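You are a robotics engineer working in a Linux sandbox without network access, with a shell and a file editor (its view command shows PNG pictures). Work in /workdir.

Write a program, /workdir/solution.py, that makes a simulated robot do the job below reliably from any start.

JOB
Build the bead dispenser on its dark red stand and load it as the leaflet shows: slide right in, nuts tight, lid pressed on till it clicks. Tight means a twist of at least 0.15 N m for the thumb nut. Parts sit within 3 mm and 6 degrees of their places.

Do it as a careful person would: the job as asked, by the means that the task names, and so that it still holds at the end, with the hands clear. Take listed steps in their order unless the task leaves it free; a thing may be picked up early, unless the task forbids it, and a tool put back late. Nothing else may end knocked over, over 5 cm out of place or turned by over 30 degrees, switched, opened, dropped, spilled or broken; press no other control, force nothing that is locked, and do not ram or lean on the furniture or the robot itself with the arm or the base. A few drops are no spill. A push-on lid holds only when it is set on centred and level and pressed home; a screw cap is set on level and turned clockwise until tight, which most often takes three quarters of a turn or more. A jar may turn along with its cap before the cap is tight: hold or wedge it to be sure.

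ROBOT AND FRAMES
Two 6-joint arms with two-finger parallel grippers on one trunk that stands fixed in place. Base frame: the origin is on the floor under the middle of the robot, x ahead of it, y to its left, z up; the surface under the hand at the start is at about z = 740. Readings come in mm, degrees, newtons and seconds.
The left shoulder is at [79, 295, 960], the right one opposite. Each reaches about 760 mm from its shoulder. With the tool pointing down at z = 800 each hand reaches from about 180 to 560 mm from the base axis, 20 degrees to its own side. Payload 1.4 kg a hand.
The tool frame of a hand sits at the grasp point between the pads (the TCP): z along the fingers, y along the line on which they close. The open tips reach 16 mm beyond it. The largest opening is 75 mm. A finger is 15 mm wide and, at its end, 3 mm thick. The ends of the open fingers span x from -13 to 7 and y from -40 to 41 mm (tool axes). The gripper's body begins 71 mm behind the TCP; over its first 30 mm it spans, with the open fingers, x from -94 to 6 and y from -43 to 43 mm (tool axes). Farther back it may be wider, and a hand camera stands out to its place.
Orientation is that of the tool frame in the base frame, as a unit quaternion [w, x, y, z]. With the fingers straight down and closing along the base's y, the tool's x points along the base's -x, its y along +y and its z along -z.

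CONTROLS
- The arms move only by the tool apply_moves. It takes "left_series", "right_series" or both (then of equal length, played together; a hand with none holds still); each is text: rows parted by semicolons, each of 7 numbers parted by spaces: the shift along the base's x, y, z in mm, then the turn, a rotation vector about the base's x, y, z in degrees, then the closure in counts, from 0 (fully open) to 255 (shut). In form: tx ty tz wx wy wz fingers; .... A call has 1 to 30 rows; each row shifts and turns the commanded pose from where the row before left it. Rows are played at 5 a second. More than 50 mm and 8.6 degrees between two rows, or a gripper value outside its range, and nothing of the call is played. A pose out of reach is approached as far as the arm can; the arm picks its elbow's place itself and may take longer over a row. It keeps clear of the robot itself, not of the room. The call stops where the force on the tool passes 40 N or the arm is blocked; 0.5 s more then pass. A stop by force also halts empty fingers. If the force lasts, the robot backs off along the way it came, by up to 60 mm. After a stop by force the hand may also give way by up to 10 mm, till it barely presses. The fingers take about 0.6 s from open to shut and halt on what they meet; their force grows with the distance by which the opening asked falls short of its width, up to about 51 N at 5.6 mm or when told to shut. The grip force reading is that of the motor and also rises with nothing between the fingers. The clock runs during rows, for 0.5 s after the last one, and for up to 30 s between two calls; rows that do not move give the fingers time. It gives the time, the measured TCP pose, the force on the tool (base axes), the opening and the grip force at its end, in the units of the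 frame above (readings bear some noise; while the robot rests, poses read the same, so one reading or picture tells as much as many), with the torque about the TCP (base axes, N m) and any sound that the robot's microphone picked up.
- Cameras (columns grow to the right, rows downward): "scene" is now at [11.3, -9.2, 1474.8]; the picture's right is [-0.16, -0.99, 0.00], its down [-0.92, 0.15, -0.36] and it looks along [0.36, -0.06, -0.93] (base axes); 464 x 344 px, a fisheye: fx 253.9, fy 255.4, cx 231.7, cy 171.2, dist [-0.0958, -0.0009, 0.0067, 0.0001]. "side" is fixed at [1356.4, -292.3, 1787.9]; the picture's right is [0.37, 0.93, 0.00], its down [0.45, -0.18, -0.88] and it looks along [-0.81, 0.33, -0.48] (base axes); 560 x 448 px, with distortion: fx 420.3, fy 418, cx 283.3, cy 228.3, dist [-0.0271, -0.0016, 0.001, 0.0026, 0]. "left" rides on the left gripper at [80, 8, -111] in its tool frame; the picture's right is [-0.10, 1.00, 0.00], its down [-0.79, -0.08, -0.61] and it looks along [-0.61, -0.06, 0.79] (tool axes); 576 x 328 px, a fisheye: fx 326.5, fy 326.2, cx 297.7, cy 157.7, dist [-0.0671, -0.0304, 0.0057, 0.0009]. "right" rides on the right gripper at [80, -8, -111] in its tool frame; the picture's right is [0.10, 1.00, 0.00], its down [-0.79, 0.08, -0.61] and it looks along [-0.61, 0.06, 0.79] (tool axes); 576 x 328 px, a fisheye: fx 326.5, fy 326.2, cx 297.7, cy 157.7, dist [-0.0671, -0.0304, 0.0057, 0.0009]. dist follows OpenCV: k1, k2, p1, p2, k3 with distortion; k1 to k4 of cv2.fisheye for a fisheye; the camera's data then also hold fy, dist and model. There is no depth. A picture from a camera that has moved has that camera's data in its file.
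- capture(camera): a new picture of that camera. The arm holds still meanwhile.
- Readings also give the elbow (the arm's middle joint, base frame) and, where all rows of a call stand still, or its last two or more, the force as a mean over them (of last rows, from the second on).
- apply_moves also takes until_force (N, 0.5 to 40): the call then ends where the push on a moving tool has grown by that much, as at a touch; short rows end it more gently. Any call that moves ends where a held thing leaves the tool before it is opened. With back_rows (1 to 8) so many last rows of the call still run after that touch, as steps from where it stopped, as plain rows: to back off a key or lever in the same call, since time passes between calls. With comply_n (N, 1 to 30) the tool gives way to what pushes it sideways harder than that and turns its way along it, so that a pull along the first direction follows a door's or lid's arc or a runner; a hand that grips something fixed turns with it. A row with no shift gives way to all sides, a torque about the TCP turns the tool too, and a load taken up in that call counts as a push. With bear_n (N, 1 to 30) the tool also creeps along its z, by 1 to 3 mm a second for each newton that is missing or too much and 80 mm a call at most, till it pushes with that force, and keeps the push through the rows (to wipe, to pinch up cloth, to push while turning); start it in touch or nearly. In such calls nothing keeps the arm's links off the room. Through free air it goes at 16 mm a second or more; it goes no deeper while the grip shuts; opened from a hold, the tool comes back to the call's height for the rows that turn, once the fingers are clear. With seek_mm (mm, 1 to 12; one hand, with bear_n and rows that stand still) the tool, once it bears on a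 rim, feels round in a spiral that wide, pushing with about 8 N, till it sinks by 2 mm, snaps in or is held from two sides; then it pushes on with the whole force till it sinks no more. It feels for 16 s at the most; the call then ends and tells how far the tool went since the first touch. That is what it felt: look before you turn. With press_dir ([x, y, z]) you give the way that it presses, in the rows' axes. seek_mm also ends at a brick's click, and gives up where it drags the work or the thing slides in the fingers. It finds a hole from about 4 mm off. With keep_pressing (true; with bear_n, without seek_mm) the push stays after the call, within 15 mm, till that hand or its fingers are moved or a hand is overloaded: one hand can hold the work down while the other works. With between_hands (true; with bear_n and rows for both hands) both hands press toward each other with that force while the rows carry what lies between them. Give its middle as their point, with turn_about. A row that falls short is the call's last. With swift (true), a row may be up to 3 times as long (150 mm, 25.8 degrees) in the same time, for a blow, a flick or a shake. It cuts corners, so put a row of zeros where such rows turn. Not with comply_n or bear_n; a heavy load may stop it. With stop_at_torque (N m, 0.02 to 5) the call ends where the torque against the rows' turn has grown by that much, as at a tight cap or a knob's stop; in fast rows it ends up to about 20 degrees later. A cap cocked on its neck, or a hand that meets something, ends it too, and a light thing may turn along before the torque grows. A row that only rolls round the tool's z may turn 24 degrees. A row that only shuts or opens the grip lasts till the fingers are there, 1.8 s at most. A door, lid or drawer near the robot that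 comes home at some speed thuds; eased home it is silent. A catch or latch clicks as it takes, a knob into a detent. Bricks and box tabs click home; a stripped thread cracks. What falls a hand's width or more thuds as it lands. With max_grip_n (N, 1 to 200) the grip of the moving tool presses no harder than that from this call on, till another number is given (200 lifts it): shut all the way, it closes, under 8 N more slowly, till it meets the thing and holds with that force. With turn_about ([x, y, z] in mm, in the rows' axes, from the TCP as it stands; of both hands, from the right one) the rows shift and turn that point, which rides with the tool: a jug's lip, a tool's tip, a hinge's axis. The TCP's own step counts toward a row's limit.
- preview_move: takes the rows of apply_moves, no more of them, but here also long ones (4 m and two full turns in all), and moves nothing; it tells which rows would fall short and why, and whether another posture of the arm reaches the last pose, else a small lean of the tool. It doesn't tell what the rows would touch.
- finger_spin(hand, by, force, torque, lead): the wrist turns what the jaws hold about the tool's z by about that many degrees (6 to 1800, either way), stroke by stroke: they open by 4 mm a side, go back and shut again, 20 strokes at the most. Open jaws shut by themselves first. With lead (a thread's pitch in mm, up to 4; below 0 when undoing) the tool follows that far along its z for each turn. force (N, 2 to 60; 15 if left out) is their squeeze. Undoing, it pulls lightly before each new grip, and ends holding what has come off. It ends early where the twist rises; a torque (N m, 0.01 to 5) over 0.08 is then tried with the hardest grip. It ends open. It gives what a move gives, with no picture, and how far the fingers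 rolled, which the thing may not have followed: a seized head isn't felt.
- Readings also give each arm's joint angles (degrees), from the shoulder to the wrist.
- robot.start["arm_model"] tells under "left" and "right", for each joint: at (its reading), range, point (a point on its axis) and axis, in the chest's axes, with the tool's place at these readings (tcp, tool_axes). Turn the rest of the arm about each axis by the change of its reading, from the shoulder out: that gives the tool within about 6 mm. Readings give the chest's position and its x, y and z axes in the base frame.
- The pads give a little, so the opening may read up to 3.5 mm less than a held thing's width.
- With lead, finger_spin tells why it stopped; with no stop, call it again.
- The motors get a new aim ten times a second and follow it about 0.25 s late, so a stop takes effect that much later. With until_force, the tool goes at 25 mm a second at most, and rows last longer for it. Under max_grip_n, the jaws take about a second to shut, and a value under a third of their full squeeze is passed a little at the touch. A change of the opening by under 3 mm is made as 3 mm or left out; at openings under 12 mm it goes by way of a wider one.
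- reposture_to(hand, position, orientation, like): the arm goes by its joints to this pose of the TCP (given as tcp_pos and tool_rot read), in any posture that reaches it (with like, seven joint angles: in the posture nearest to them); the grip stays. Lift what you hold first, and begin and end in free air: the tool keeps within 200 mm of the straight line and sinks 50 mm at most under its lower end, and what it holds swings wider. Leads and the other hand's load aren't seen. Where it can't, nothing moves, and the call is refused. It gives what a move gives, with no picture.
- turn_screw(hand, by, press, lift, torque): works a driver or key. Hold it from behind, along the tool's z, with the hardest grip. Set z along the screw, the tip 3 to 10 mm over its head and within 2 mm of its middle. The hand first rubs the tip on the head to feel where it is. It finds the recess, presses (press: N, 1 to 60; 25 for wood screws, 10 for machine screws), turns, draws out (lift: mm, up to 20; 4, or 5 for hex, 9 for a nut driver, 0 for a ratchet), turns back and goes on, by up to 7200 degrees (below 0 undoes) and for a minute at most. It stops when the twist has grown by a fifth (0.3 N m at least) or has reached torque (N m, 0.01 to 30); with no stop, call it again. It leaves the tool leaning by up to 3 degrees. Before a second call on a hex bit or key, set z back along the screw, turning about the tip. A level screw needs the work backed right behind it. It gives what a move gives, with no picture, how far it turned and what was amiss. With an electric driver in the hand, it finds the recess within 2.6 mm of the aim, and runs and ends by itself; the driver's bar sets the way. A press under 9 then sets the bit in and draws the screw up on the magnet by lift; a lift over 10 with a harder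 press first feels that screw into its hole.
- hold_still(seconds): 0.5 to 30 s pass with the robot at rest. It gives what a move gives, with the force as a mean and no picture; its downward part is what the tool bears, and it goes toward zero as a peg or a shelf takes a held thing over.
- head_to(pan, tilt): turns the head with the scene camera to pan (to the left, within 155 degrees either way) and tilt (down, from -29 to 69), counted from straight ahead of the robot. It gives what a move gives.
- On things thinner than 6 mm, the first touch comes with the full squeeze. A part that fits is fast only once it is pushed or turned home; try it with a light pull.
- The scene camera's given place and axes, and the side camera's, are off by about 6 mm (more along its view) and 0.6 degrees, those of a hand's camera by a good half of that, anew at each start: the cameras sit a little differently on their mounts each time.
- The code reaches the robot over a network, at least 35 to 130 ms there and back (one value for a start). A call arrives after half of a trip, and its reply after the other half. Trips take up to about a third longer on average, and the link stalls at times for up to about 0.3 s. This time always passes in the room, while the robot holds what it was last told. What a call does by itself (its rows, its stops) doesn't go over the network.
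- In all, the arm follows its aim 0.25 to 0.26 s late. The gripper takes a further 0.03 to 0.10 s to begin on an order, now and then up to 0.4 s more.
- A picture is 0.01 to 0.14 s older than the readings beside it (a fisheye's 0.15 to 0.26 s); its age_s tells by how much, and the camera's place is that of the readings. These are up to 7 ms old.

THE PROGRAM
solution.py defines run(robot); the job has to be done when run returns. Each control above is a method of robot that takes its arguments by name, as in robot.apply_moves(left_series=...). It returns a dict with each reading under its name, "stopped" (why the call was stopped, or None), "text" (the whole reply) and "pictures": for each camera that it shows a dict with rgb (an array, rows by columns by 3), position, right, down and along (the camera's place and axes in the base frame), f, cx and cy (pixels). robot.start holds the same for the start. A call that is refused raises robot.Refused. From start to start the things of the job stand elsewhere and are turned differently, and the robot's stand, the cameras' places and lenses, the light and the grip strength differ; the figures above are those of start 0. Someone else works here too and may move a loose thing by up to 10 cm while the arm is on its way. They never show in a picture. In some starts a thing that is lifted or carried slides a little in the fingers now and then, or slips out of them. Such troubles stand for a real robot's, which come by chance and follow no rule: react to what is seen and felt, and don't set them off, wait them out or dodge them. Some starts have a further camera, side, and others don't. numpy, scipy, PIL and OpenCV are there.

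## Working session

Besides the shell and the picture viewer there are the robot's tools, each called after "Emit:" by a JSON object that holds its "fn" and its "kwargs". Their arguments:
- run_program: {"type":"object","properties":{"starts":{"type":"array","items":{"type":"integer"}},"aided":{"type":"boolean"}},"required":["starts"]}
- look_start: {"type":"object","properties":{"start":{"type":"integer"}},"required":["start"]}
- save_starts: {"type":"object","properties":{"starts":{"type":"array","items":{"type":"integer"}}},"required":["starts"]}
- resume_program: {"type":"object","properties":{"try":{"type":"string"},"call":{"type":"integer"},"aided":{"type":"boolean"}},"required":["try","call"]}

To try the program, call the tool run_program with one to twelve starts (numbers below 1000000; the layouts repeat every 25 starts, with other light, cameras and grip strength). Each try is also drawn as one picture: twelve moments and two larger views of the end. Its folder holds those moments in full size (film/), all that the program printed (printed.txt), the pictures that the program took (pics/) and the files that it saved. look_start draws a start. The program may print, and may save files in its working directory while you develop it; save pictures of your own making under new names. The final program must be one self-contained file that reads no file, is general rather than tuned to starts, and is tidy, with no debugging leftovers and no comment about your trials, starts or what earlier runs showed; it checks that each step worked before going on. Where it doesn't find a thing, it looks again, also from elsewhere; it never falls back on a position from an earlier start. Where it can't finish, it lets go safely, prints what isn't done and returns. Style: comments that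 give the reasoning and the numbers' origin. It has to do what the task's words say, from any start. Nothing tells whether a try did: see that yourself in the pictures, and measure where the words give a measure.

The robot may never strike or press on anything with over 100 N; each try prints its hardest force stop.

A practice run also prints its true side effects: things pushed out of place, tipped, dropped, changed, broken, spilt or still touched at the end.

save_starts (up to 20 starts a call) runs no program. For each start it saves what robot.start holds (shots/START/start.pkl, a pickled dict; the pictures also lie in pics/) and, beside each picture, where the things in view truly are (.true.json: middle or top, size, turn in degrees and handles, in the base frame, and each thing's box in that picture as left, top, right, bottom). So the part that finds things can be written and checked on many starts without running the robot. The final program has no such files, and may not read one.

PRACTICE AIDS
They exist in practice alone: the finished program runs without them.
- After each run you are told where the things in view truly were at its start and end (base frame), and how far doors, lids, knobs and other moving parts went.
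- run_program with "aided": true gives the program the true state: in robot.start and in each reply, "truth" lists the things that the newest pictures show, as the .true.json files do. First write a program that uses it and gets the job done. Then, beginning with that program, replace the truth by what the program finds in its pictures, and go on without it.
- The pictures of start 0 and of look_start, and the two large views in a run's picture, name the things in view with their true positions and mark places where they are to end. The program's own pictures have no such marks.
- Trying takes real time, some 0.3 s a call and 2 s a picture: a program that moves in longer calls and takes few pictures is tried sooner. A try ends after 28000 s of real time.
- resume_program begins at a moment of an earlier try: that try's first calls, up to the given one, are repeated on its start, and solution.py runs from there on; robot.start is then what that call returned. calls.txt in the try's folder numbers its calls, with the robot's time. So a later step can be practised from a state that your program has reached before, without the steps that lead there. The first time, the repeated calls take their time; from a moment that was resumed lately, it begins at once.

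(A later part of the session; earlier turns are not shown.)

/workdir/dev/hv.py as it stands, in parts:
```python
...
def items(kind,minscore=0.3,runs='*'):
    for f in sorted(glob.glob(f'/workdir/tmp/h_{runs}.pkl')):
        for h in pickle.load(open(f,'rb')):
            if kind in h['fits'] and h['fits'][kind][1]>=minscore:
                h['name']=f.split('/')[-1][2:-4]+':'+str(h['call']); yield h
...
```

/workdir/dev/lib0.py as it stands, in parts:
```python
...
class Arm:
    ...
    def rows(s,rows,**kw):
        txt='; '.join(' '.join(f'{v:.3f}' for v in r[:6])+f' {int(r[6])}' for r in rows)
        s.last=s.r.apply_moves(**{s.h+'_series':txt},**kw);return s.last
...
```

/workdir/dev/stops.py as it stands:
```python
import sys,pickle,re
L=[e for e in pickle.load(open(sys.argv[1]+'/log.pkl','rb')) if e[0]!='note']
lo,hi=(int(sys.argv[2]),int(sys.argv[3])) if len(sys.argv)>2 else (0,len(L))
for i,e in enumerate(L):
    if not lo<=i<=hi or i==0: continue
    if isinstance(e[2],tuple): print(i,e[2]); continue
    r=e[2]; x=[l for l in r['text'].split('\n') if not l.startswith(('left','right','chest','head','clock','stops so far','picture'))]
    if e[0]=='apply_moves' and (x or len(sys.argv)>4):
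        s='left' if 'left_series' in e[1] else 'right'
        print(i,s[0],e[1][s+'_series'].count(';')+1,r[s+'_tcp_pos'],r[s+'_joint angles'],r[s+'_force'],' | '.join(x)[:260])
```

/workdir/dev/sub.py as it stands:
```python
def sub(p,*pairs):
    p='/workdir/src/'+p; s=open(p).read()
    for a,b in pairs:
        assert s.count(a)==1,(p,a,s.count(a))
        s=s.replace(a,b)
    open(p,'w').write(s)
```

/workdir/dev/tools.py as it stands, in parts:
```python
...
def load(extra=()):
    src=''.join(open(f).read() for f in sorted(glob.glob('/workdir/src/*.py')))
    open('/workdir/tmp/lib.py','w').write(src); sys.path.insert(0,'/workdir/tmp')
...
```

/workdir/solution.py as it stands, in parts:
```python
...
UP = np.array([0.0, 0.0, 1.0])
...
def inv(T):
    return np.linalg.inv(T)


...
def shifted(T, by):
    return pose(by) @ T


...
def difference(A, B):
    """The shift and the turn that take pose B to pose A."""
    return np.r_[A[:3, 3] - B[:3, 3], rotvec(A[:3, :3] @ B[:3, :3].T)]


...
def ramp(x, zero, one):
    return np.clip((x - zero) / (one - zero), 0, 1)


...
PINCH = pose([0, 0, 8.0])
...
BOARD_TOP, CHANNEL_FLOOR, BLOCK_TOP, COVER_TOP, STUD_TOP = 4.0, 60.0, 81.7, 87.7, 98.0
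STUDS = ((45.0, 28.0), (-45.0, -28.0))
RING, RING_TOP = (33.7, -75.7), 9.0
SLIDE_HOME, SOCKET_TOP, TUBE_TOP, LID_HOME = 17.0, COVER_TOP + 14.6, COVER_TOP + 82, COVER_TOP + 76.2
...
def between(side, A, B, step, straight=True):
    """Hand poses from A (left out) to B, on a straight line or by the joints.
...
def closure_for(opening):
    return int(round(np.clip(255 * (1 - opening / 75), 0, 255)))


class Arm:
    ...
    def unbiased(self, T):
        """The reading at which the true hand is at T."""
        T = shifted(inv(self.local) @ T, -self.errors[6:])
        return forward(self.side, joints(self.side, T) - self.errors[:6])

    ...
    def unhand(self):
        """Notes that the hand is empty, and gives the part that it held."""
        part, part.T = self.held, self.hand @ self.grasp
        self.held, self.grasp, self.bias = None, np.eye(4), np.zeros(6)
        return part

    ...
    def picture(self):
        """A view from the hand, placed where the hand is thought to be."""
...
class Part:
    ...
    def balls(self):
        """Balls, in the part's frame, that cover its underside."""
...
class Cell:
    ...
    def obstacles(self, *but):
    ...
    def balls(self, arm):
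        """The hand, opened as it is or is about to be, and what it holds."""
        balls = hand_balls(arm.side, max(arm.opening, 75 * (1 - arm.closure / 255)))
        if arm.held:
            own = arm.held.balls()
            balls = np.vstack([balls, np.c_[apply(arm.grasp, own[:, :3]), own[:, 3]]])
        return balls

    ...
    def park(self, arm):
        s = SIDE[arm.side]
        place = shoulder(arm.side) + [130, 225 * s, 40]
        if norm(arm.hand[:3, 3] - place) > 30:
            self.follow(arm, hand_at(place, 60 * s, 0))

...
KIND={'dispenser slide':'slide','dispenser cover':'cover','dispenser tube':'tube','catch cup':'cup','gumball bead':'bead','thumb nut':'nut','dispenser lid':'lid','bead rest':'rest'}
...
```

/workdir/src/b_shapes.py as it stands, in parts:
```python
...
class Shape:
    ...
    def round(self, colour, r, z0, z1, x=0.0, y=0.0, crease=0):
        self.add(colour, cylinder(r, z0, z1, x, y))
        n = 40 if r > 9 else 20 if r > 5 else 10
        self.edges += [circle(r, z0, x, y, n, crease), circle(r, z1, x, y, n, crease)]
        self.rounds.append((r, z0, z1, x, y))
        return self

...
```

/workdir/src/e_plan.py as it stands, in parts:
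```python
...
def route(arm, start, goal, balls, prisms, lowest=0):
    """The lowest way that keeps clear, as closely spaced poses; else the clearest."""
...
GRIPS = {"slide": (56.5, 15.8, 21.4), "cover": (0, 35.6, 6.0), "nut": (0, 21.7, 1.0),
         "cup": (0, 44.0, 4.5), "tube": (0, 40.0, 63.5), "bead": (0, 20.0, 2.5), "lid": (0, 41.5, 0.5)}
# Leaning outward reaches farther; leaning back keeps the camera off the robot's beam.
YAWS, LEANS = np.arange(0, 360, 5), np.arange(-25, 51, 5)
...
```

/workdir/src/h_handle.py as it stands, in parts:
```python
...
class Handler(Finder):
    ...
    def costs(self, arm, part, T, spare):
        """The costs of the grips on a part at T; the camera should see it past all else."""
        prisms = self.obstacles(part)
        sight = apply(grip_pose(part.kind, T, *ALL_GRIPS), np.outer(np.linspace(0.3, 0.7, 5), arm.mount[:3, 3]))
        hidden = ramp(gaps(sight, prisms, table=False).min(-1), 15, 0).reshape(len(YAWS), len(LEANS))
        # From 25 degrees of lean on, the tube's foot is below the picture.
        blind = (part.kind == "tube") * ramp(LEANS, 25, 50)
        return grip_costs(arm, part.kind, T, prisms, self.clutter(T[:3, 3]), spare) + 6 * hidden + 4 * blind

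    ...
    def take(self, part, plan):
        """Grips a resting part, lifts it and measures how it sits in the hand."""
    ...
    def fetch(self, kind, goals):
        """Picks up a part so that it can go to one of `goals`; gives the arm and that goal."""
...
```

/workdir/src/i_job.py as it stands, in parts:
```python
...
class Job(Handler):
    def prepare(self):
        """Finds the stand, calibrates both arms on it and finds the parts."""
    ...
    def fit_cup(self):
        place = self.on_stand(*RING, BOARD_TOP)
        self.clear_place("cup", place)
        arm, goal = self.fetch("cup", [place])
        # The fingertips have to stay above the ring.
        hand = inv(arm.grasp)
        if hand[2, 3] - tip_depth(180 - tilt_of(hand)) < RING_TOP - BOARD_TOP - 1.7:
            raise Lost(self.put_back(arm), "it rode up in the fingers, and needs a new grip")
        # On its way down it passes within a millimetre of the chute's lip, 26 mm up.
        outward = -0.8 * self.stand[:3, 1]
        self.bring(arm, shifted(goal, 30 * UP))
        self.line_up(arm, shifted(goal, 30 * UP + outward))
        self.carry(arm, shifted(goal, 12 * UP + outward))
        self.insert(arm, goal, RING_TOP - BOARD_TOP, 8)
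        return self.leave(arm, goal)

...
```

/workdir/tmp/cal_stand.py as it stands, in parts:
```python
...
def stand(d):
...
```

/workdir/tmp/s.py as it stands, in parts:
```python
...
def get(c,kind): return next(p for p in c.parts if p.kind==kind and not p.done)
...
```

Emit:
{"fn": "run_program", "kwargs": {"starts": [0,7,10,11,15,18], "aided": true}}

```text
start 0: the program ran to its end; ended at 1357 s after 930 calls; force stops 0; side effects: none; picture: runs/020_start0/film.png
truly, at the start (base frame, mm): dispenser slide middle [442.0, 407.0, 759.0], turned 124.0 degrees; dispenser cover middle [325.0, 229.0, 750.0], turned 39.0 degrees; dispenser tube middle [521.0, -235.0, 781.0], turned -3.0 degrees; catch cup middle [602.0, 75.0, 749.0], turned -167.0 degrees; gumball bead middle [285.0, 23.0, 762.0], turned -120.0 degrees; gumball bead middle [341.0, -69.0, 750.0], turned 127.0 degrees; gumball bead middle [283.0, -83.0, 762.0], turned 18.0 degrees; thumb nut middle [478.0, 250.0, 747.0], turned -168.0 degrees; thumb nut middle [426.0, 177.0, 747.0], turned -3.0 degrees; dispenser lid middle [453.0, -178.0, 746.0], turned -28.0 degrees; bead rest middle [302.0, -35.0, 747.0], turned -93.0 degrees; capsule cup middle [530.0, -325.0, 754.0], turned -90.0 degrees
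truly, at the end (base frame, mm): dispenser slide middle [505.0, 62.0, 819.0], turned -90.0 degrees; dispenser cover middle [505.0, 79.0, 832.0], turned 91.0 degrees; dispenser tube middle [506.0, 79.0, 868.0], turned 104.0 degrees; catch cup middle [430.0, 45.0, 753.0], turned -53.0 degrees; gumball bead middle [507.0, 78.0, 850.0], turned -57.0 degrees; gumball bead middle [507.0, 78.0, 810.0], turned 104.0 degrees; gumball bead middle [505.0, 80.0, 830.0], turned 89.0 degrees; thumb nut middle [533.0, 35.0, 834.0], turned 160.0 degrees; thumb nut middle [477.0, 125.0, 834.0], turned -29.0 degrees; dispenser lid middle [506.0, 79.0, 910.0], turned -58.0 degrees; capsule cup middle [485.0, -398.0, 754.0], turned -90.0 degrees

start 7: the program ran to its end; ended at 1214 s after 842 calls; force stops 0; side effects: none; picture: runs/020_start7/film.png
truly, at the start (base frame, mm): dispenser slide middle [521.0, 411.0, 759.0], turned 100.0 degrees; dispenser cover middle [659.0, 350.0, 750.0], turned 105.0 degrees; dispenser tube middle [561.0, -235.0, 781.0], turned 10.0 degrees; catch cup middle [632.0, 2.0, 749.0], turned -97.0 degrees; gumball bead middle [487.0, 57.0, 750.0], turned 97.0 degrees; gumball bead middle [450.0, -8.0, 750.0], turned 1.0 degrees; gumball bead middle [451.0, -76.0, 750.0], turned -139.0 degrees; thumb nut middle [397.0, 242.0, 747.0], turned 141.0 degrees; thumb nut middle [479.0, 241.0, 747.0], turned -159.0 degrees; dispenser lid middle [591.0, -140.0, 746.0], turned 2.0 degrees; capsule cup middle [585.0, -348.0, 754.0], turned -90.0 degrees; bead rest middle [525.0, -55.0, 747.0], turned -90.0 degrees; puffy flower charm middle [644.0, -435.0, 746.0], turned -60.0 degrees; capsule cup middle [630.0, -275.0, 754.0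], turned -90.0 degrees
truly, at the end (base frame, mm): dispenser slide middle [605.0, 112.0, 819.0], turned -90.0 degrees; dispenser cover middle [605.0, 129.0, 832.0], turned 91.0 degrees; dispenser tube middle [605.0, 129.0, 868.0], turned 121.0 degrees; catch cup middle [528.0, 95.0, 753.0], turned -130.0 degrees; gumball bead middle [607.0, 129.0, 830.0], turned -148.0 degrees; gumball bead middle [604.0, 131.0, 810.0], turned -41.0 degrees; gumball bead middle [604.0, 129.0, 849.0], turned -86.0 degrees; thumb nut middle [577.0, 175.0, 834.0], turned 109.0 degrees; thumb nut middle [633.0, 85.0, 834.0], turned 159.0 degrees; dispenser lid middle [605.0, 129.0, 910.0], turned 95.0 degrees

start 10: the program ran to its end; ended at 1115 s after 705 calls; force stops 0; side effects: none; picture: runs/020_start10/film.png
truly, at the start (base frame, mm): dispenser slide middle [403.0, 335.0, 759.0], turned -70.0 degrees; dispenser cover middle [542.0, 357.0, 750.0], turned 144.0 degrees; dispenser tube middle [467.0, -332.0, 781.0], turned -23.0 degrees; catch cup middle [649.0, -118.0, 749.0], turned 152.0 degrees; gumball bead middle [502.0, -32.0, 754.0], turned -79.0 degrees; gumball bead middle [536.0, -67.0, 750.0], turned 84.0 degrees; gumball bead middle [519.0, -221.0, 750.0], turned -85.0 degrees; thumb nut middle [501.0, 169.0, 747.0], turned 91.0 degrees; thumb nut middle [550.0, 250.0, 747.0], turned -96.0 degrees; dispenser lid middle [604.0, -236.0, 746.0], turned -167.0 degrees; bead rest middle [475.0, -155.0, 747.0], turned -90.0 degrees; capsule cup middle [580.0, -375.0, 754.0], turned -90.0 degrees
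truly, at the end (base frame, mm): dispenser slide middle [555.0, 12.0, 819.0], turned -90.0 degrees; dispenser cover middle [556.0, 29.0, 832.0], turned 90.0 degrees; dispenser tube middle [556.0, 29.0, 868.0], turned -24.0 degrees; catch cup middle [480.0, -4.0, 753.0], turned -141.0 degrees; gumball bead middle [555.0, 30.0, 849.0], turned 43.0 degrees; thumb nut middle [583.0, -15.0, 834.0], turned 67.0 degrees; thumb nut middle [527.0, 75.0, 834.0], turned -128.0 degrees; dispenser lid middle [556.0, 29.0, 910.0], turned -166.0 degrees; capsule cup middle [535.0, -448.0, 754.0], turned -90.0 degrees

start 11: the program ran to its end; ended at 1052 s after 561 calls; force stops 0; side effects: none; picture: runs/020_start11/film.png
truly, at the start (base frame, mm): dispenser slide middle [246.0, 282.0, 759.0], turned 113.0 degrees; dispenser cover middle [540.0, 387.0, 750.0], turned 144.0 degrees; dispenser tube middle [519.0, -116.0, 781.0], turned 117.0 degrees; catch cup middle [601.0, 206.0, 749.0], turned -123.0 degrees; gumball bead middle [527.0, 26.0, 750.0], turned -160.0 degrees; gumball bead middle [374.0, -7.0, 750.0], turned -124.0 degrees; gumball bead middle [489.0, -58.0, 750.0], turned 174.0 degrees; thumb nut middle [340.0, 160.0, 747.0], turned -156.0 degrees; thumb nut middle [398.0, 269.0, 747.0], turned 140.0 degrees; dispenser lid middle [548.0, 1.0, 746.0], turned -143.0 degrees; capsule cup middle [485.0, -298.0, 754.0], turned -90.0 degrees; bead rest middle [433.0, -7.0, 747.0], turned -90.0 degrees; puffy flower charm middle [544.0, -385.0, 746.0], turned -60.0 degrees; puffy heart charm middle [555.0, -450.0, 746.0], turned -85.0 degrees; puffy butterfly charm middle [551.0, -510.0, 746.0], turned -78.0 degrees; capsule cup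 middle [565.0, -300.0, 754.0], turned -90.0 degrees
truly, at the end (base frame, mm): dispenser slide middle [505.0, 162.0, 819.0], turned -90.0 degrees; dispenser cover middle [505.0, 179.0, 832.0], turned 90.0 degrees; dispenser tube middle [436.0, 100.0, 772.0], turned -136.0 degrees; catch cup middle [429.0, 145.0, 753.0], turned -30.0 degrees; gumball bead middle [527.0, 26.0, 750.0], turned -160.0 degrees; gumball bead middle [374.0, -7.0, 750.0], turned -124.0 degrees; thumb nut middle [533.0, 135.0, 834.0], turned 177.0 degrees; thumb nut middle [477.0, 225.0, 834.0], turned 109.0 degrees; dispenser lid middle [548.0, 1.0, 746.0], turned -143.0 degrees

start 15: the program ran to its end; ended at 1061 s after 699 calls; force stops 0; side effects: none; picture: runs/020_start15/film.png
truly, at the start (base frame, mm): dispenser slide middle [345.0, 214.0, 759.0], turned -2.0 degrees; dispenser cover middle [595.0, 341.0, 750.0], turned -142.0 degrees; dispenser tube middle [437.0, -216.0, 781.0], turned 3.0 degrees; catch cup middle [505.0, -201.0, 749.0], turned -149.0 degrees; gumball bead middle [416.0, 22.0, 750.0], turned -14.0 degrees; gumball bead middle [423.0, -46.0, 750.0], turned 114.0 degrees; gumball bead middle [384.0, -143.0, 750.0], turned -7.0 degrees; thumb nut middle [506.0, 245.0, 747.0], turned -6.0 degrees; thumb nut middle [658.0, 213.0, 747.0], turned -45.0 degrees; dispenser lid middle [625.0, 22.0, 746.0], turned -75.0 degrees; bead rest middle [475.0, -55.0, 747.0], turned -90.0 degrees; capsule cup middle [580.0, -275.0, 754.0], turned -90.0 degrees
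truly, at the end (base frame, mm): dispenser slide middle [555.0, 111.0, 819.0], turned -90.0 degrees; dispenser cover middle [555.0, 129.0, 832.0], turned -89.0 degrees; dispenser tube middle [556.0, 129.0, 868.0], turned 19.0 degrees; catch cup middle [480.0, 96.0, 753.0], turned -89.0 degrees; gumball bead middle [557.0, 129.0, 830.0], turned 13.0 degrees; gumball bead middle [555.0, 128.0, 849.0], turned 7.0 degrees; thumb nut middle [583.0, 85.0, 834.0], turned -44.0 degrees; thumb nut middle [527.0, 175.0, 834.0], turned -77.0 degrees; dispenser lid middle [556.0, 129.0, 910.0], turned 115.0 degrees

start 18: the program ran to its end; ended at 1103 s after 722 calls; force stops 0; side effects: none; picture: runs/020_start18/film.png
truly, at the start (base frame, mm): dispenser slide middle [364.0, 478.0, 759.0], turned -132.0 degrees; dispenser cover middle [560.0, 473.0, 750.0], turned -162.0 degrees; dispenser tube middle [509.0, -146.0, 781.0], turned 39.0 degrees; catch cup middle [583.0, -144.0, 749.0], turned 17.0 degrees; gumball bead middle [422.0, 42.0, 750.0], turned -53.0 degrees; gumball bead middle [485.0, -24.0, 762.0], turned -19.0 degrees; gumball bead middle [530.0, -58.0, 762.0], turned 66.0 degrees; thumb nut middle [359.0, 242.0, 747.0], turned 156.0 degrees; thumb nut middle [561.0, 309.0, 747.0], turned 162.0 degrees; dispenser lid middle [635.0, -34.0, 746.0], turned 30.0 degrees; capsule cup middle [535.0, -298.0, 754.0], turned -90.0 degrees; bead rest middle [503.0, 5.0, 747.0], turned -80.0 degrees; puffy flower charm middle [594.0, -385.0, 746.0], turned -60.0 degrees; puffy heart charm middle [605.0, -450.0, 746.0], turned -85.0 degrees; puffy butterfly charm middle [601.0, -510.0, 746.0], turned -78.0 degrees; capsule cup middle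 [615.0, -300.0, 754.0], turned -90.0 degrees
truly, at the end (base frame, mm): dispenser slide middle [555.0, 162.0, 819.0], turned -90.0 degrees; dispenser cover middle [555.0, 179.0, 832.0], turned 90.0 degrees; dispenser tube middle [556.0, 179.0, 868.0], turned 88.0 degrees; catch cup middle [480.0, 146.0, 753.0], turned -38.0 degrees; gumball bead middle [556.0, 181.0, 810.0], turned 20.0 degrees; gumball bead middle [555.0, 178.0, 830.0], turned 52.0 degrees; gumball bead middle [557.0, 178.0, 849.0], turned 73.0 degrees; thumb nut middle [583.0, 135.0, 834.0], turned 119.0 degrees; thumb nut middle [527.0, 225.0, 834.0], turned -93.0 degrees; dispenser lid middle [556.0, 179.0, 910.0], turned -5.0 degrees
```

```bash
cd /workdir; python3 dev/brief.py runs/020_*; awk '/STEP tube/,/cpu/' runs/020_start11/out.txt | cut -c1-170 | head -60
```

```text
== runs/020_start0
slide: l5.6/-5 peck1 c0.94 | cover: l0.9/0 peck1 c0.75 | nut 1: l8.0/25 peck1 c0.69 T(l35) 6.1t,3h | nut 2: l2.8/0 peck1 c0.79 T(l5) 6.1t,3h | catch cup: l14.8/45 peck20 <cup: it didn't go in, and needs a new grip> l7.7/-15 peck1 c0.84 | tube: ASIDE r4.7/0 l4.7/20 peck1 c0.61 | bead 1: l3.5/0 c0.61 | bead 2: l5.4/0 c0.58 | bead 3: l5.5/0 c0.64 | count of the beads: pile0.97 | lid: l9.6/40 F4.8 peck1 F8.9 c0.89 <Done: the dispenser is built and loaded.>
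== runs/020_start10
slide: l9.0/45 peck1 c0.96 | cover: l7.1/35 peck1 c0.74 | nut 1: r11.5/45 peck1 c0.81 T(r50) 6.0t,3h | nut 2: l7.6/25 peck1 c0.94 T(l35) 6.1t,3h | catch cup: ASIDE r20.4/35 r9.3/35 <cup: it rode up in the fingers, and needs a new grip> r6.6/-15 peck2 c0.83 | tube: r12.6/35 wide peck1 c0.66 | bead 1: r5.3/0 c0.62 | bead 2: l5.3/0 c0.6 | bead 3: r9.3/40 c0.55 | count of the beads: pile0.13 pile0.7 | lid: r10.5/40 F2.0 peck1 F13.0 c0.83 <Done: the dispenser is built and loaded.>
== runs/020_start11
slide: l5.8/0 peck2 c0.99 | cover: l0.2/0 peck1 c0.84 | nut 1: l3.6/0 peck1 c0.85 T(l20) 6.1t,3h | nut 2: l2.8/0 peck1 c0.88 T(l0) 6.1t,3h | catch cup: l12.9/30 peck1 c0.77 | tube: ASIDE r1.3/0 l1.1/0 <tube: it slipped out of the fingers> <Stopped (can't find: tube). Not done: tube, bead 1, bead 2, bead 3, co>
== runs/020_start15
slide: l7.0/35 peck1 c0.95 | cover: l5.7/25 peck1 c0.79 | nut 1: l9.6/35 peck1 c0.75 T(l50) 6.2t,3h | nut 2: l10.5/40 peck1 c0.9 T(l15) 6.1t,3h | catch cup: r10.5/-25 peck1 c0.87 | tube: ASIDE r6.8/0 l6.8/25 peck1 c0.5 | bead 1: l4.3/0 c0.54 | bead 2: l4.6/0 c0.53 | bead 3: l7.0/25 c0.48 | count of the beads: pile0.37 | lid: ASIDE r20.1/45 l8.2/30 F4.9 peck1 F8.4 c0.8 <Done: the dispenser is built and loaded.>
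== runs/020_start18
slide: l6.7/-10 <slide: it slipped out of the fingers> l6.2/30 <slide: it isn't where it was> l6.6/-10 peck1 c0.99 | cover: l5.1/25 peck1 c0.8 | nut 1: l8.6/30 peck1 c0.75 T(l40) 6.3t,3h | nut 2: l3.0/0 peck1 c0.81 T(l10) 6.1t,3h | catch cup: r13.3/40 peck2 c0.73 | tube: ASIDE r5.5/0 wide l5.5/25 wide peck1 c0.63 | bead 1: l3.9/0 c0.68 | bead 2: l8.3/25 c0.7 | bead 3: l9.0/35 c0.67 | count of the beads: pile0.86 | lid: l17.2/45 F1.9 peck1 F6.8 c0.86 <Done: the dispenser is built and loaded.>
== runs/020_start7
slide: ASIDE l8.5/0 l8.5/40 peck2 c0.95 | cover: l7.1/35 peck1 c0.8 | nut 1: l11.1/40 peck2 c0.66 T(l50) 6.1t,3h | nut 2: l7.6/25 peck1 c0.92 T(l35) 6.1t,3h | catch cup: r12.3/45 peck9 c0.61 | tube: ASIDE r10.2/0 l11.2/35 peck1 c0.46 | bead 1: l4.9/0 c0.49 | bead 2: l5.6/0 c0.45 | bead 3: l7.5/25 c0.49 | count of the beads: pile0.64 | lid: ASIDE r14.0/0 l9.6/40 LAG F0.9 peck1 F12.5 c0.87 <Done: the dispenser is built and loaded.>
STEP tube 795.5 #465
ASIDE [274.25  -3.01 740.  ] #465
TAKE tube right 1.3 0 220 [ 526.47 -106.64  740.24] #465
  refit 0.59 0.74 123 [ 3.53  0.29 -1.42 -0.13  0.3   0.  ] #468
  refit 0.6 0.75 126 [-0.13 -0.94 -0.49  0.05  0.07 -0.  ] #470
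  refit 0.6 0.74 127 [-0.16  0.7  -0.01 -0.1  -0.02  0.  ] #472
  closed 38.0 [0.74 0.33 1.08] #475
   held 0.57 101 [-2.18  0.25  0.72  0.    0.64  0.  ] anchor 0.78 25 #477
   held 0.46 101 [-0.03 -0.09  0.03 -0.03  0.05  0.  ] anchor 0.91 41 #479
TAKE tube left 1.1 0 320 [275.09  -4.19 740.  ] #483
  refit 0.61 0.77 124 [ 0.69  1.15  3.24 -0.42  0.63 -0.  ] #486
  refit 0.62 0.78 127 [ 0.17  0.48  0.62 -0.1   0.09  0.  ] #488
  refit 0.61 0.77 127 [-0.02 -0.25  0.19 -0.02 -0.04  0.  ] #491
  closed 38.7 [-0.07 -0.1  -1.63] #492
   held 0.55 102 [ 0.2  -0.53 -0.02  0.12 -0.73 -0.  ] anchor 0.93 76 #494
  sight 120 [-32.14 -38.3    0.     0.     0.     0.  ] #494
Looking again for the tube: it slipped out of the fingers #495
Stopped (can't find: tube). Not done: tube, bead 1, bead 2, bead 3, count of the beads, lid #560
cpu 43.424223906 #561
```

```bash
cd /workdir; python3 dev/stops.py runs/020_start11 492 497 all; python3 - <<'EOF'
import pickle
L=[e for e in pickle.load(open('/workdir/runs/020_start11/log.pkl','rb')) if e[0]!='note']
for i in (493,495,496,497,499,505,560):
    print(i,[{k:v for k,v in t.items() if k in('centre','tilt','size','turn')} for t in L[i][2].get('truth',[]) if t['name'] in('dispenser tube',)])
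EOF
grep -c . runs/020_start11/calls.txt; grep -H "slipped" runs/*/out.txt | cut -c1-120; ls runs/020_start11/film | head -20
```

```text
492 l 2 [261.5, -26.3, 824.5] [56.2, 38.2, 0.0, 89.2, 50.0, 89.7, 17.3] [-1.1, -0.6, 2.2] 
493 l 4 [263.2, -26.5, 861.3] [56.1, 35.7, 0.0, 84.5, 57.3, 89.7, 17.2] [-2.1, 1.9, -1.5] 
495 l 18 [434.7, 105.0, 949.1] [33.3, 33.6, 0.0, 68.0, 75.5, 89.8, -76.8] [-1.2, -0.2, -0.1] heard: thud | stopped in row 14 (left hand): the held thing left the tool; the commanded pose is now the measured one
496 l 16 [416.1, 183.7, 898.0] [17.7, 32.1, 0.0, 81.7, 63.9, 89.9, 3.1] [4.5, -1.7, 0.9] 
493 [{'centre': [268.0, -17.0, 817.0], 'size': [40.0, 40.0, 82.0], 'tilt': 1}]
495 [{'centre': [436.0, 100.0, 772.0], 'size': [40.0, 40.0, 82.0], 'tilt': 80}]
496 [{'centre': [436.0, 100.0, 772.0], 'size': [40.0, 40.0, 82.0], 'tilt': 80}]
497 [{'centre': [436.0, 100.0, 772.0], 'size': [40.0, 40.0, 82.0], 'tilt': 80}]
499 [{'centre': [436.0, 100.0, 772.0], 'size': [40.0, 40.0, 82.0], 'tilt': 80}]
505 [{'centre': [436.0, 100.0, 772.0], 'size': [40.0, 40.0, 82.0], 'tilt': 80}]
560 [{'centre': [436.0, 100.0, 772.0], 'size': [40.0, 40.0, 82.0], 'tilt': 80}]
561
runs/013_start14/out.txt:Looking again for the slide: it slipped out of the fingers
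runs/013_start14/out.txt:Looking again for the slide: it slipped out of the fingers
runs/015_start14/out.txt:Looking again for the slide: it slipped out of the fingers
runs/015_start5/out.txt:Looking again for the slide: it slipped out of the fingers
runs/016_start5/out.txt:Looking again for the slide: it slipped out of the fingers
runs/020_start11/out.txt:Looking again for the tube: it slipped out of the fingers #495
runs/020_start18/out.txt:Looking again for the slide: it slipped out of the fingers #54
00_0s.png
01_36s.png
02_76s.png
03_131s.png
04_190s.png
05_265s.png
06_335s.png
07_469s.png
08_647s.png
09_807s.png
10_948s.png
11_1052s.png
```

View /workdir/runs/020_start11/film.png

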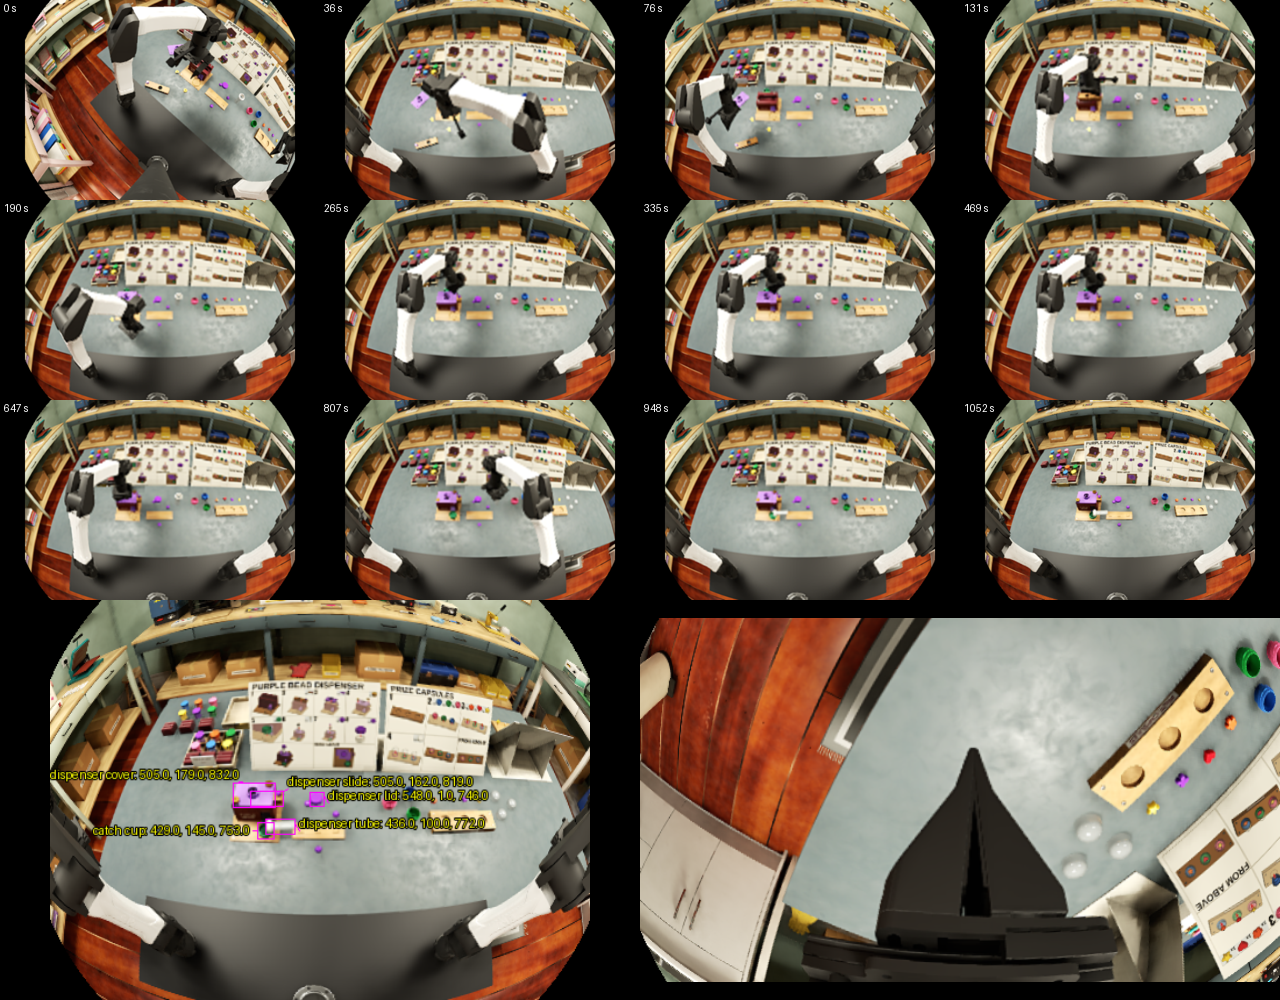

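```bash
cd /workdir; python3 - <<'EOF'
import pickle,glob,numpy as np
for run in ['013_start14','015_start14','016_start14','015_start5','016_start5','020_start11','020_start18']:
    try: L=[e for e in pickle.load(open('runs/'+run+'/log.pkl','rb')) if e[0]!='note']
    except Exception as e: print(run,e); continue
    last=None
    for i,e in enumerate(L):
        if e[0]!='apply_moves' or isinstance(e[2],tuple): continue
        r=e[2]; s='left' if 'left_series' in e[1] else 'right'
        if 'max_grip_n' in e[1]: last=(i,r['clock'])
        if 'left the tool' in (r['stopped'] or ''):
            print(run,i,s,'since grip',i-last[0],round(r['clock']-last[1],1),'s',r[s+'_tcp_pos'],r['stopped'][:22],e[1][s+'_series'].count(';')+1,'thud' in r['text'],[(t['centre'],t['tilt']) for t in r['truth'] if t['name']=='dispenser slide'])
EOF
grep -H WIDE runs/0{15,16,17,18,20}*/out.txt | awk '$4>$3+0.15' | cut -c1-130
```

```text
013_start14 50 left since grip 3 4.6 s [383.1, 320.6, 886.3] stopped in row 10 (lef 27 False [([367.0, 392.0, 759.0], 0)]
013_start14 66 left since grip 3 4.0 s [454.7, 376.6, 879.5] stopped in row 6 (left 21 False [([401.0, 414.0, 759.0], 0)]
015_start14 50 left since grip 3 3.7 s [316.1, 396.0, 871.2] stopped in row 5 (left 27 False [([292.0, 370.0, 759.0], 0)]
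015_start14 243 left since grip 1 2.9 s [541.4, 29.4, 860.9] stopped in row 10 (lef 21 False [([505.0, 62.0, 819.0], 0)]
015_start14 259 left since grip 1 4.2 s [538.4, 27.4, 861.2] stopped in row 17 (lef 21 False [([505.0, 62.0, 819.0], 0)]
015_start14 296 left since grip 1 4.8 s [538.6, 27.2, 860.8] stopped in row 18 (lef 21 False [([505.0, 62.0, 819.0], 0)]
015_start14 324 left since grip 1 4.5 s [538.0, 26.4, 860.0] stopped in row 18 (lef 21 False [([505.0, 62.0, 819.0], 0)]
015_start14 348 left since grip 1 3.2 s [540.8, 26.9, 860.6] stopped in row 12 (lef 21 False [([505.0, 62.0, 819.0], 0)]
015_start14 401 left since grip 1 3.2 s [541.3, 27.8, 860.1] stopped in row 12 (lef 21 False [([505.0, 62.0, 819.0], 0)]
015_start14 445 left since grip 1 3.3 s [538.7, 28.7, 859.5] stopped in row 12 (lef 21 False [([505.0, 62.0, 819.0], 0)]
015_start14 449 left since grip 1 2.9 s [539.7, 28.6, 858.5] stopped in row 13 (lef 21 False [([505.0, 62.0, 819.0], 0)]
015_start14 469 left since grip 1 3.0 s [538.7, 29.1, 859.5] stopped in row 13 (lef 21 False [([505.0, 62.0, 819.0], 0)]
015_start14 477 left since grip 1 3.5 s [542.2, 27.4, 859.8] stopped in row 13 (lef 21 False [([505.0, 62.0, 819.0], 0)]
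015_start14 517 left since grip 1 2.7 s [539.3, 29.5, 858.9] stopped in row 11 (lef 21 False [([505.0, 62.0, 819.0], 0)]
015_start14 521 left since grip 1 3.1 s [541.3, 28.2, 860.7] stopped in row 11 (lef 21 False [([505.0, 62.0, 819.0], 0)]
015_start5 50 left since grip 1 1.4 s [334.0, 245.8, 814.6] stopped in row 4 (left 4 False [([369.0, 209.0, 759.0], 0)]
015_start5 467 right since grip 1 3.8 s [544.8, -56.0, 858.9] stopped in row 15 (rig 21 False [([505.0, -38.0, 819.0], 0)]
015_start5 479 right since grip 1 3.9 s [544.2, -55.6, 860.4] stopped in row 15 (rig 21 False [([505.0, -38.0, 819.0], 0)]
015_start5 492 right since grip 1 3.7 s [542.9, -55.2, 861.6] stopped in row 14 (rig 21 False [([505.0, -38.0, 819.0], 0)]
015_start5 520 right since grip 1 3.9 s [542.7, -53.6, 860.8] stopped in row 15 (rig 21 False [([505.0, -38.0, 819.0], 0)]
015_start5 556 right since grip 1 4.0 s [544.2, -56.8, 860.1] stopped in row 16 (rig 21 False [([505.0, -38.0, 819.0], 0)]
015_start5 576 right since grip 1 2.6 s [539.1, -52.0, 860.0] stopped in row 9 (righ 21 False [([505.0, -38.0, 819.0], 0)]
015_start5 613 right since grip 1 2.3 s [538.9, -54.6, 858.2] stopped in row 10 (rig 21 False [([505.0, -38.0, 819.0], 0)]
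015_start5 617 right since grip 1 4.7 s [544.0, -57.2, 860.6] stopped in row 17 (rig 21 False [([505.0, -38.0, 819.0], 0)]
015_start5 637 right since grip 1 2.9 s [541.1, -51.5, 859.4] stopped in row 10 (rig 21 False [([505.0, -38.0, 819.0], 0)]
016_start5 54 left since grip 3 6.4 s [310.1, 159.2, 821.8] stopped in row 21 (lef 30 False [([357.0, 190.0, 759.0], 0)]
020_start11 495 left since grip 3 5.5 s [434.7, 105.0, 949.1] stopped in row 14 (lef 18 True [([505.0, 162.0, 819.0], 0)]
020_start18 54 left since grip 3 4.3 s [420.5, 379.6, 881.1] stopped in row 7 (left 16 False [([349.0, 423.0, 759.0], 0)]
runs/015_start0/out.txt:   WIDE 0.12 0.82 [  5.96 -10.59   9.68  -6.2    4.98  11.81]
runs/015_start14/out.txt:   WIDE 0.24 0.94 [  0.65  12.63 -15.53  13.62  -0.91   1.35]
runs/018_start7/out.txt:   WIDE 0.26 0.69 [-1.62  0.03  6.17  1.2   0.74  0.  ]grep: runs/017*/out.txt: No such file or directory
```

```bash
cd /workdir; awk '/STEP catch/,/STEP tube/' runs/020_start0/out.txt | cut -c1-150 | head -34;  awk '/STEP catch/,/STEP tube/' runs/020_start0/out.txt | grep PECK | cut -c1-150 | sed -n '3,8p'; echo; awk '/STEP catch/,/STEP tube/' runs/020_start7/out.txt | grep -E 'PECK|closed|held' | cut -c1-150 | awk '/PECK|closed/||NR<4'; awk '/STEP catch/,/STEP tube/' runs/020_start10/out.txt | grep -E 'TAKE|closed|held' | cut -c1-150 | head -8
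```

```text
STEP catch cup 755.8 #413
TAKE cup left 14.8 45 5 [617.26  75.3  739.2 ] #413
  refit 0.8 0.79 82 [-1.09 -4.53  3.02 -0.03  0.02  0.  ] #415
  refit 0.66 0.65 82 [ 0.    0.81 -0.42 -0.12  0.04  0.  ] #417
  refit 0.59 0.58 80 [-0.74 -0.05  0.32  0.15 -0.04 -0.  ] #422
  closed 42.8 [-2.54  1.85 -0.89] #425
   held 0.59 62 [ 0.1  -0.65  1.76 -1.13 -0.22  0.  ] anchor 0.74 158 #427
  sight 118 [-24.62 -54.72   0.     0.     0.     0.  ] #427
   held 0.6 62 [-0.06 -0.06 -0.13 -0.6   0.32  0.  ] anchor 0.76 259 #429
   held 0.65 62 [ 0.33  0.03  0.33  0.24 -1.28 -0.  ] anchor 0.85 241 #431
   held 0.6 62 [ 0.12  0.12  0.06 -0.07 -0.18  0.  ] anchor 0.85 139 #436
  line [ 0.8  -0.27  1.55 -0.32 -0.22  0.07] TRUE [ 1.4  2.3 -0.1] tilt 2 #436
   held 0.65 62 [-0.33  0.1  -0.13  0.98  1.12 -0.  ] anchor 0.86 73 #442
  line [-0.12  0.21 -0.18  1.18  1.59 -0.03] TRUE [1.2 1.4 0.1] tilt 3 #442
     low 11.0 [-1.14  0.53  0.18  0.28  0.16 -0.15] [0.6, -0.2, 1.7] #443
     low 9.2 [-0.25  0.16  0.9   0.12 -0.06 -0.26] [0.3, -0.9, 0.1] #444
     low 7.3 [ 0.04  0.04  1.63  0.1  -0.17 -0.24] [-2.4, 0.7, 1.3] #445
     low 5.5 [ 0.44 -0.59  1.16 -0.01 -0.14 -0.29] [-1.6, 1.4, 1.9] #446
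     low 3.7 [ 1.03 -0.34  2.49 -0.23 -0.46 -0.23] [0.7, -1.0, 2.9] #447
     low 1.8 [ 1.59 -0.8   3.52 -0.34 -0.44  0.13] [-4.8, 2.9, 6.9] #448
     low 0.0 [ 1.69 -0.22  5.06 -0.26 -0.57  0.17] [-5.1, 2.5, 8.3] #449
   held 0.63 61 [-0.12 -0.   -0.21  0.3   0.09 -0.  ] anchor 0.78 69 #450
  PECK [0. 0.] False at [ 1.93 -0.9  -1.7 ] [-5.1, 2.5, 8.3] TRUE [ 2.1  2.2 -0.4] tilt 1 #450
     low 4.7 [ 0.9  -1.49  2.68 -0.18 -0.53  0.14] [-0.5, 0.6, -2.5] #452
     low 3.1 [ 1.09 -1.1   4.14 -0.03 -0.3   0.1 ] [-1.6, 1.1, 1.0] #453
     low 1.6 [ 0.69 -1.18  5.41 -0.13 -0.43 -0.05] [1.3, -1.6, 1.6] #454
     low 0.0 [ 0.41 -1.28  6.29 -0.26 -0.36  0.03] [-3.7, 2.5, 4.8] #455
   held 0.62 61 [-0.01  0.03  0.04  0.19  0.04 -0.  ] anchor 0.83 69 #456
  PECK [0. 0.] True at [ 1.17 -0.84 -1.56] [-3.7, 2.5, 4.8] TRUE [ 2.1  1.4 -0.3] tilt 1 #456
   held 0.64 62 [-0.03  0.05  0.06 -0.24  0.43  0.  ] anchor 0.81 76 #463
  line [ 0.71  1.05  0.11 -0.51  0.53 -0.06] TRUE [2.2 1.6 0.4] tilt 2 #463
   held 0.59 62 [ 0.09  0.11  0.1   0.03 -0.07  0.  ] anchor 0.86 76 #468
  line [ 0.38 -0.39  0.55  0.24 -0.22  0.08] TRUE [ 1.7  2.1 -0.2] tilt 1 #468
     low 11.6 [-0.17 -0.39  1.37  0.18 -0.26 -0.05] [0.8, 0.1, 0.7] #469
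  PECK [-1.52  0.9 ] False at [ 0.83 -2.13 -1.9 ] [-0.1, 0.3, 4.5] TRUE [2.3 2.2 0.4] tilt 1 #476
  PECK [-1.52  0.9 ] True at [-0.15 -0.71  0.45] [0.8, -1.9, 1.0] TRUE [ 1.6  1.9 -0.3] tilt 3 #481
  PECK [-1.98  1.05] False at [ 0.57 -1.75 -1.09] [1.1, 1.1, 2.9] TRUE [2.  1.8 0.2] tilt 2 #496
  PECK [-1.98  1.05] True at [-1.39  0.56  0.87] [-0.5, -0.3, 3.1] TRUE [1.6 1.8 0.2] tilt 1 #501
  PECK [0.4 0.7] False at [ 2.36 -1.46 -1.66] [-1.5, 2.1, 6.1] TRUE [ 1.7  1.5 -0.4] tilt 1 #522
  PECK [0.4 0.7] True at [ 0.49 -1.82 -1.43] [-1.3, 0.2, 2.5] TRUE [ 3.   1.7 -0.1] tilt 1 #527

  closed 43.0 [-0.85 -0.4  -0.17] #480
   held 0.69 65 [-0.09  0.83  1.7   0.78 -0.77  0.  ] anchor 0.65 220 #482
   held 0.75 63 [ 0.41 -0.18  0.61  0.42 -0.78  0.  ] anchor 0.75 257 #484
  PECK [0. 0.] False at [ 1.65  0.89 -2.22] [-6.7, -5.3, 5.3] TRUE [-0.6  1.   1.1] tilt 1 #501
  PECK [0. 0.] True at [ 1.55  0.54 -2.  ] [-6.2, -5.3, 3.3] TRUE [-0.4  0.8  1.3] tilt 1 #507
  PECK [-1.59 -0.34] False at [ 0.   -0.03 -2.12] [1.0, 0.5, 3.4] TRUE [0.2 1.6 1.2] tilt 0 #526
  PECK [-1.59 -0.34] True at [-0.16 -0.32 -1.73] [-3.9, -4.9, 1.5] TRUE [0.5 1.4 1.6] tilt 2 #532
  PECK [-2.61 -0.8 ] False at [-0.15  0.03 -1.69] [2.5, 2.5, 0.9] TRUE [-0.9  1.2  1.6] tilt 1 #551
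  PECK [-2.61 -0.8 ] True at [-0.05 -0.37 -0.95] [6.9, 6.5, -2.4] TRUE [-0.3  1.2  0.4] tilt 2 #556
  PECK [3.24 0.93] False at [ 3.22  1.43 -0.01] [-2.7, -0.3, 9.1] TRUE [-0.1  1.4  0.3] tilt 0 #569
  PECK [3.24 0.93] True at [ 3.15  0.45 -1.92] [-10.6, -7.5, 11.0] TRUE [-0.3  1.   0.4] tilt 6 #574
  PECK [-2.61 -0.8 ] False at [ 0.28 -0.41 -3.13] [4.0, 4.3, 4.5] TRUE [-0.3  1.6  0.2] tilt 0 #589
TAKE bead right 20.4 35 120 [491.59 -38.47 744.04] #446
  closed 18.6 [-0.08  0.24  1.01] #454
   held 0.81 20 [-0.02 -0.48 -0.67 -0.    0.    0.  ] anchor 0.86 102 #456
   held 0.89 21 [-0.21 -0.05  0.16  0.    0.    0.  ] anchor 0.84 29 #458
TAKE cup right 9.3 35 110 [ 638.9  -123.9   740.04] #462
  closed 42.2 [-0.8  -1.44 -2.73] #474
   held 0.61 59 [ 0.33 -0.05  0.98 -0.33  0.48 -0.  ] anchor 0.77 174 #476
   held 0.76 59 [-0.07  0.28  0.2   0.81 -0.19  0.  ] anchor 0.96 32 #479
```

```bash
cd /workdir/dev; cat > /tmp/e2.py <<'EOF'
from sub import sub
sub('e_plan.py',('"cup": (0, 44.0, 4.5)','"cup": (0, 44.0, 7.5)'))
sub('i_job.py',('RING_TOP - BOARD_TOP - 1.7:','RING_TOP - BOARD_TOP - 0.5:'))
sub('h_handle.py',('''        # From 25 degrees of lean on, the tube's foot is below the picture.
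        blind = (part.kind == "tube") * ramp(LEANS, 25, 50)
''','''        # From 30 degrees of lean on, the tube's foot is below the picture.
        blind = (part.kind == "tube") * ramp(LEANS, 30, 50)
'''),('+ 4 * blind','+ 3 * blind'))
EOF
PYTHONPATH=. python3 /tmp/e2.py; cat > drops.py <<'EOF'

def _drops(robot):
    job=Job(robot); job.prepare(); rng=np.random.default_rng(int(job.stand[0,3]*1000))
    S=job.on_stand
    goals={'slide':(S(SLIDE_HOME+5,0,CHANNEL_FLOOR),37),'cover':(S(0,0,BLOCK_TOP),31),'nut':(S(*STUDS[0],COVER_TOP),25),'cup':(S(*RING,BOARD_TOP),40),
           'tube':(S(0,0,COVER_TOP),30),'bead':(S(0,0,TUBE_TOP+2),20),'lid':(S(0,0,LID_HOME),20)}
    for kind in ('bead','nut','lid','bead','nut','cup','bead','tube','slide','cover'):
        try:
            arm,goal=job.fetch(kind,[goals[kind][0]]); part=arm.held
            path=route(arm,arm.hand,shifted(goal,goals[kind][1]*UP)@inv(arm.grasp),job.balls(arm),job.obstacles())
            n=len(path); chosen=sorted({1,2,*range(4,n-3,3),n-3,n-2,n-1}&set(range(n)))
            aims=[arm.aim]
            for T in path[chosen]: aims+=between(arm.side,aims[-1],arm.unbiased(T),40)
            aims=aims[1:31]; k=rng.integers(0,max(1,len(aims)-3)); aims=aims[:k+3]; rows=[]
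            for i,aim in enumerate(aims):
                step=difference(aim@inv(PINCH),arm.aim@inv(PINCH)); arm.aim=aim
                rows.append(' '.join(f'{v:.3f}' for v in step)+f' {255 if i<k else closure_for(GRIPS[kind][1]+12)}')
            r=robot.apply_moves(**{arm.side+'_series':'; '.join(rows)}); arm.take(r); arm.closure=closure_for(GRIPS[kind][1]+12)
            arm.unhand(); job.parts.remove(part); robot.hold_still(seconds=4); job.park(arm); robot.capture(camera='scene'); r=robot.hold_still(seconds=.5)
            at=(aims[k]@inv(PINCH))[:3,3]
            print('DROP',kind,k,n,at.round(),[(t['centre'],t['tilt']) for t in r['truth'] if KIND.get(t['name'])==kind])
        except (Lost,Stuck) as e:
            print('skip',kind,e)
            if isinstance(e,Lost):
                job.parts.remove(e.part)
_run=_drops
EOF
cd ..; ./build.sh dev; cat dev/drops.py >> solution.py
```

```text
2117 solution.py
```

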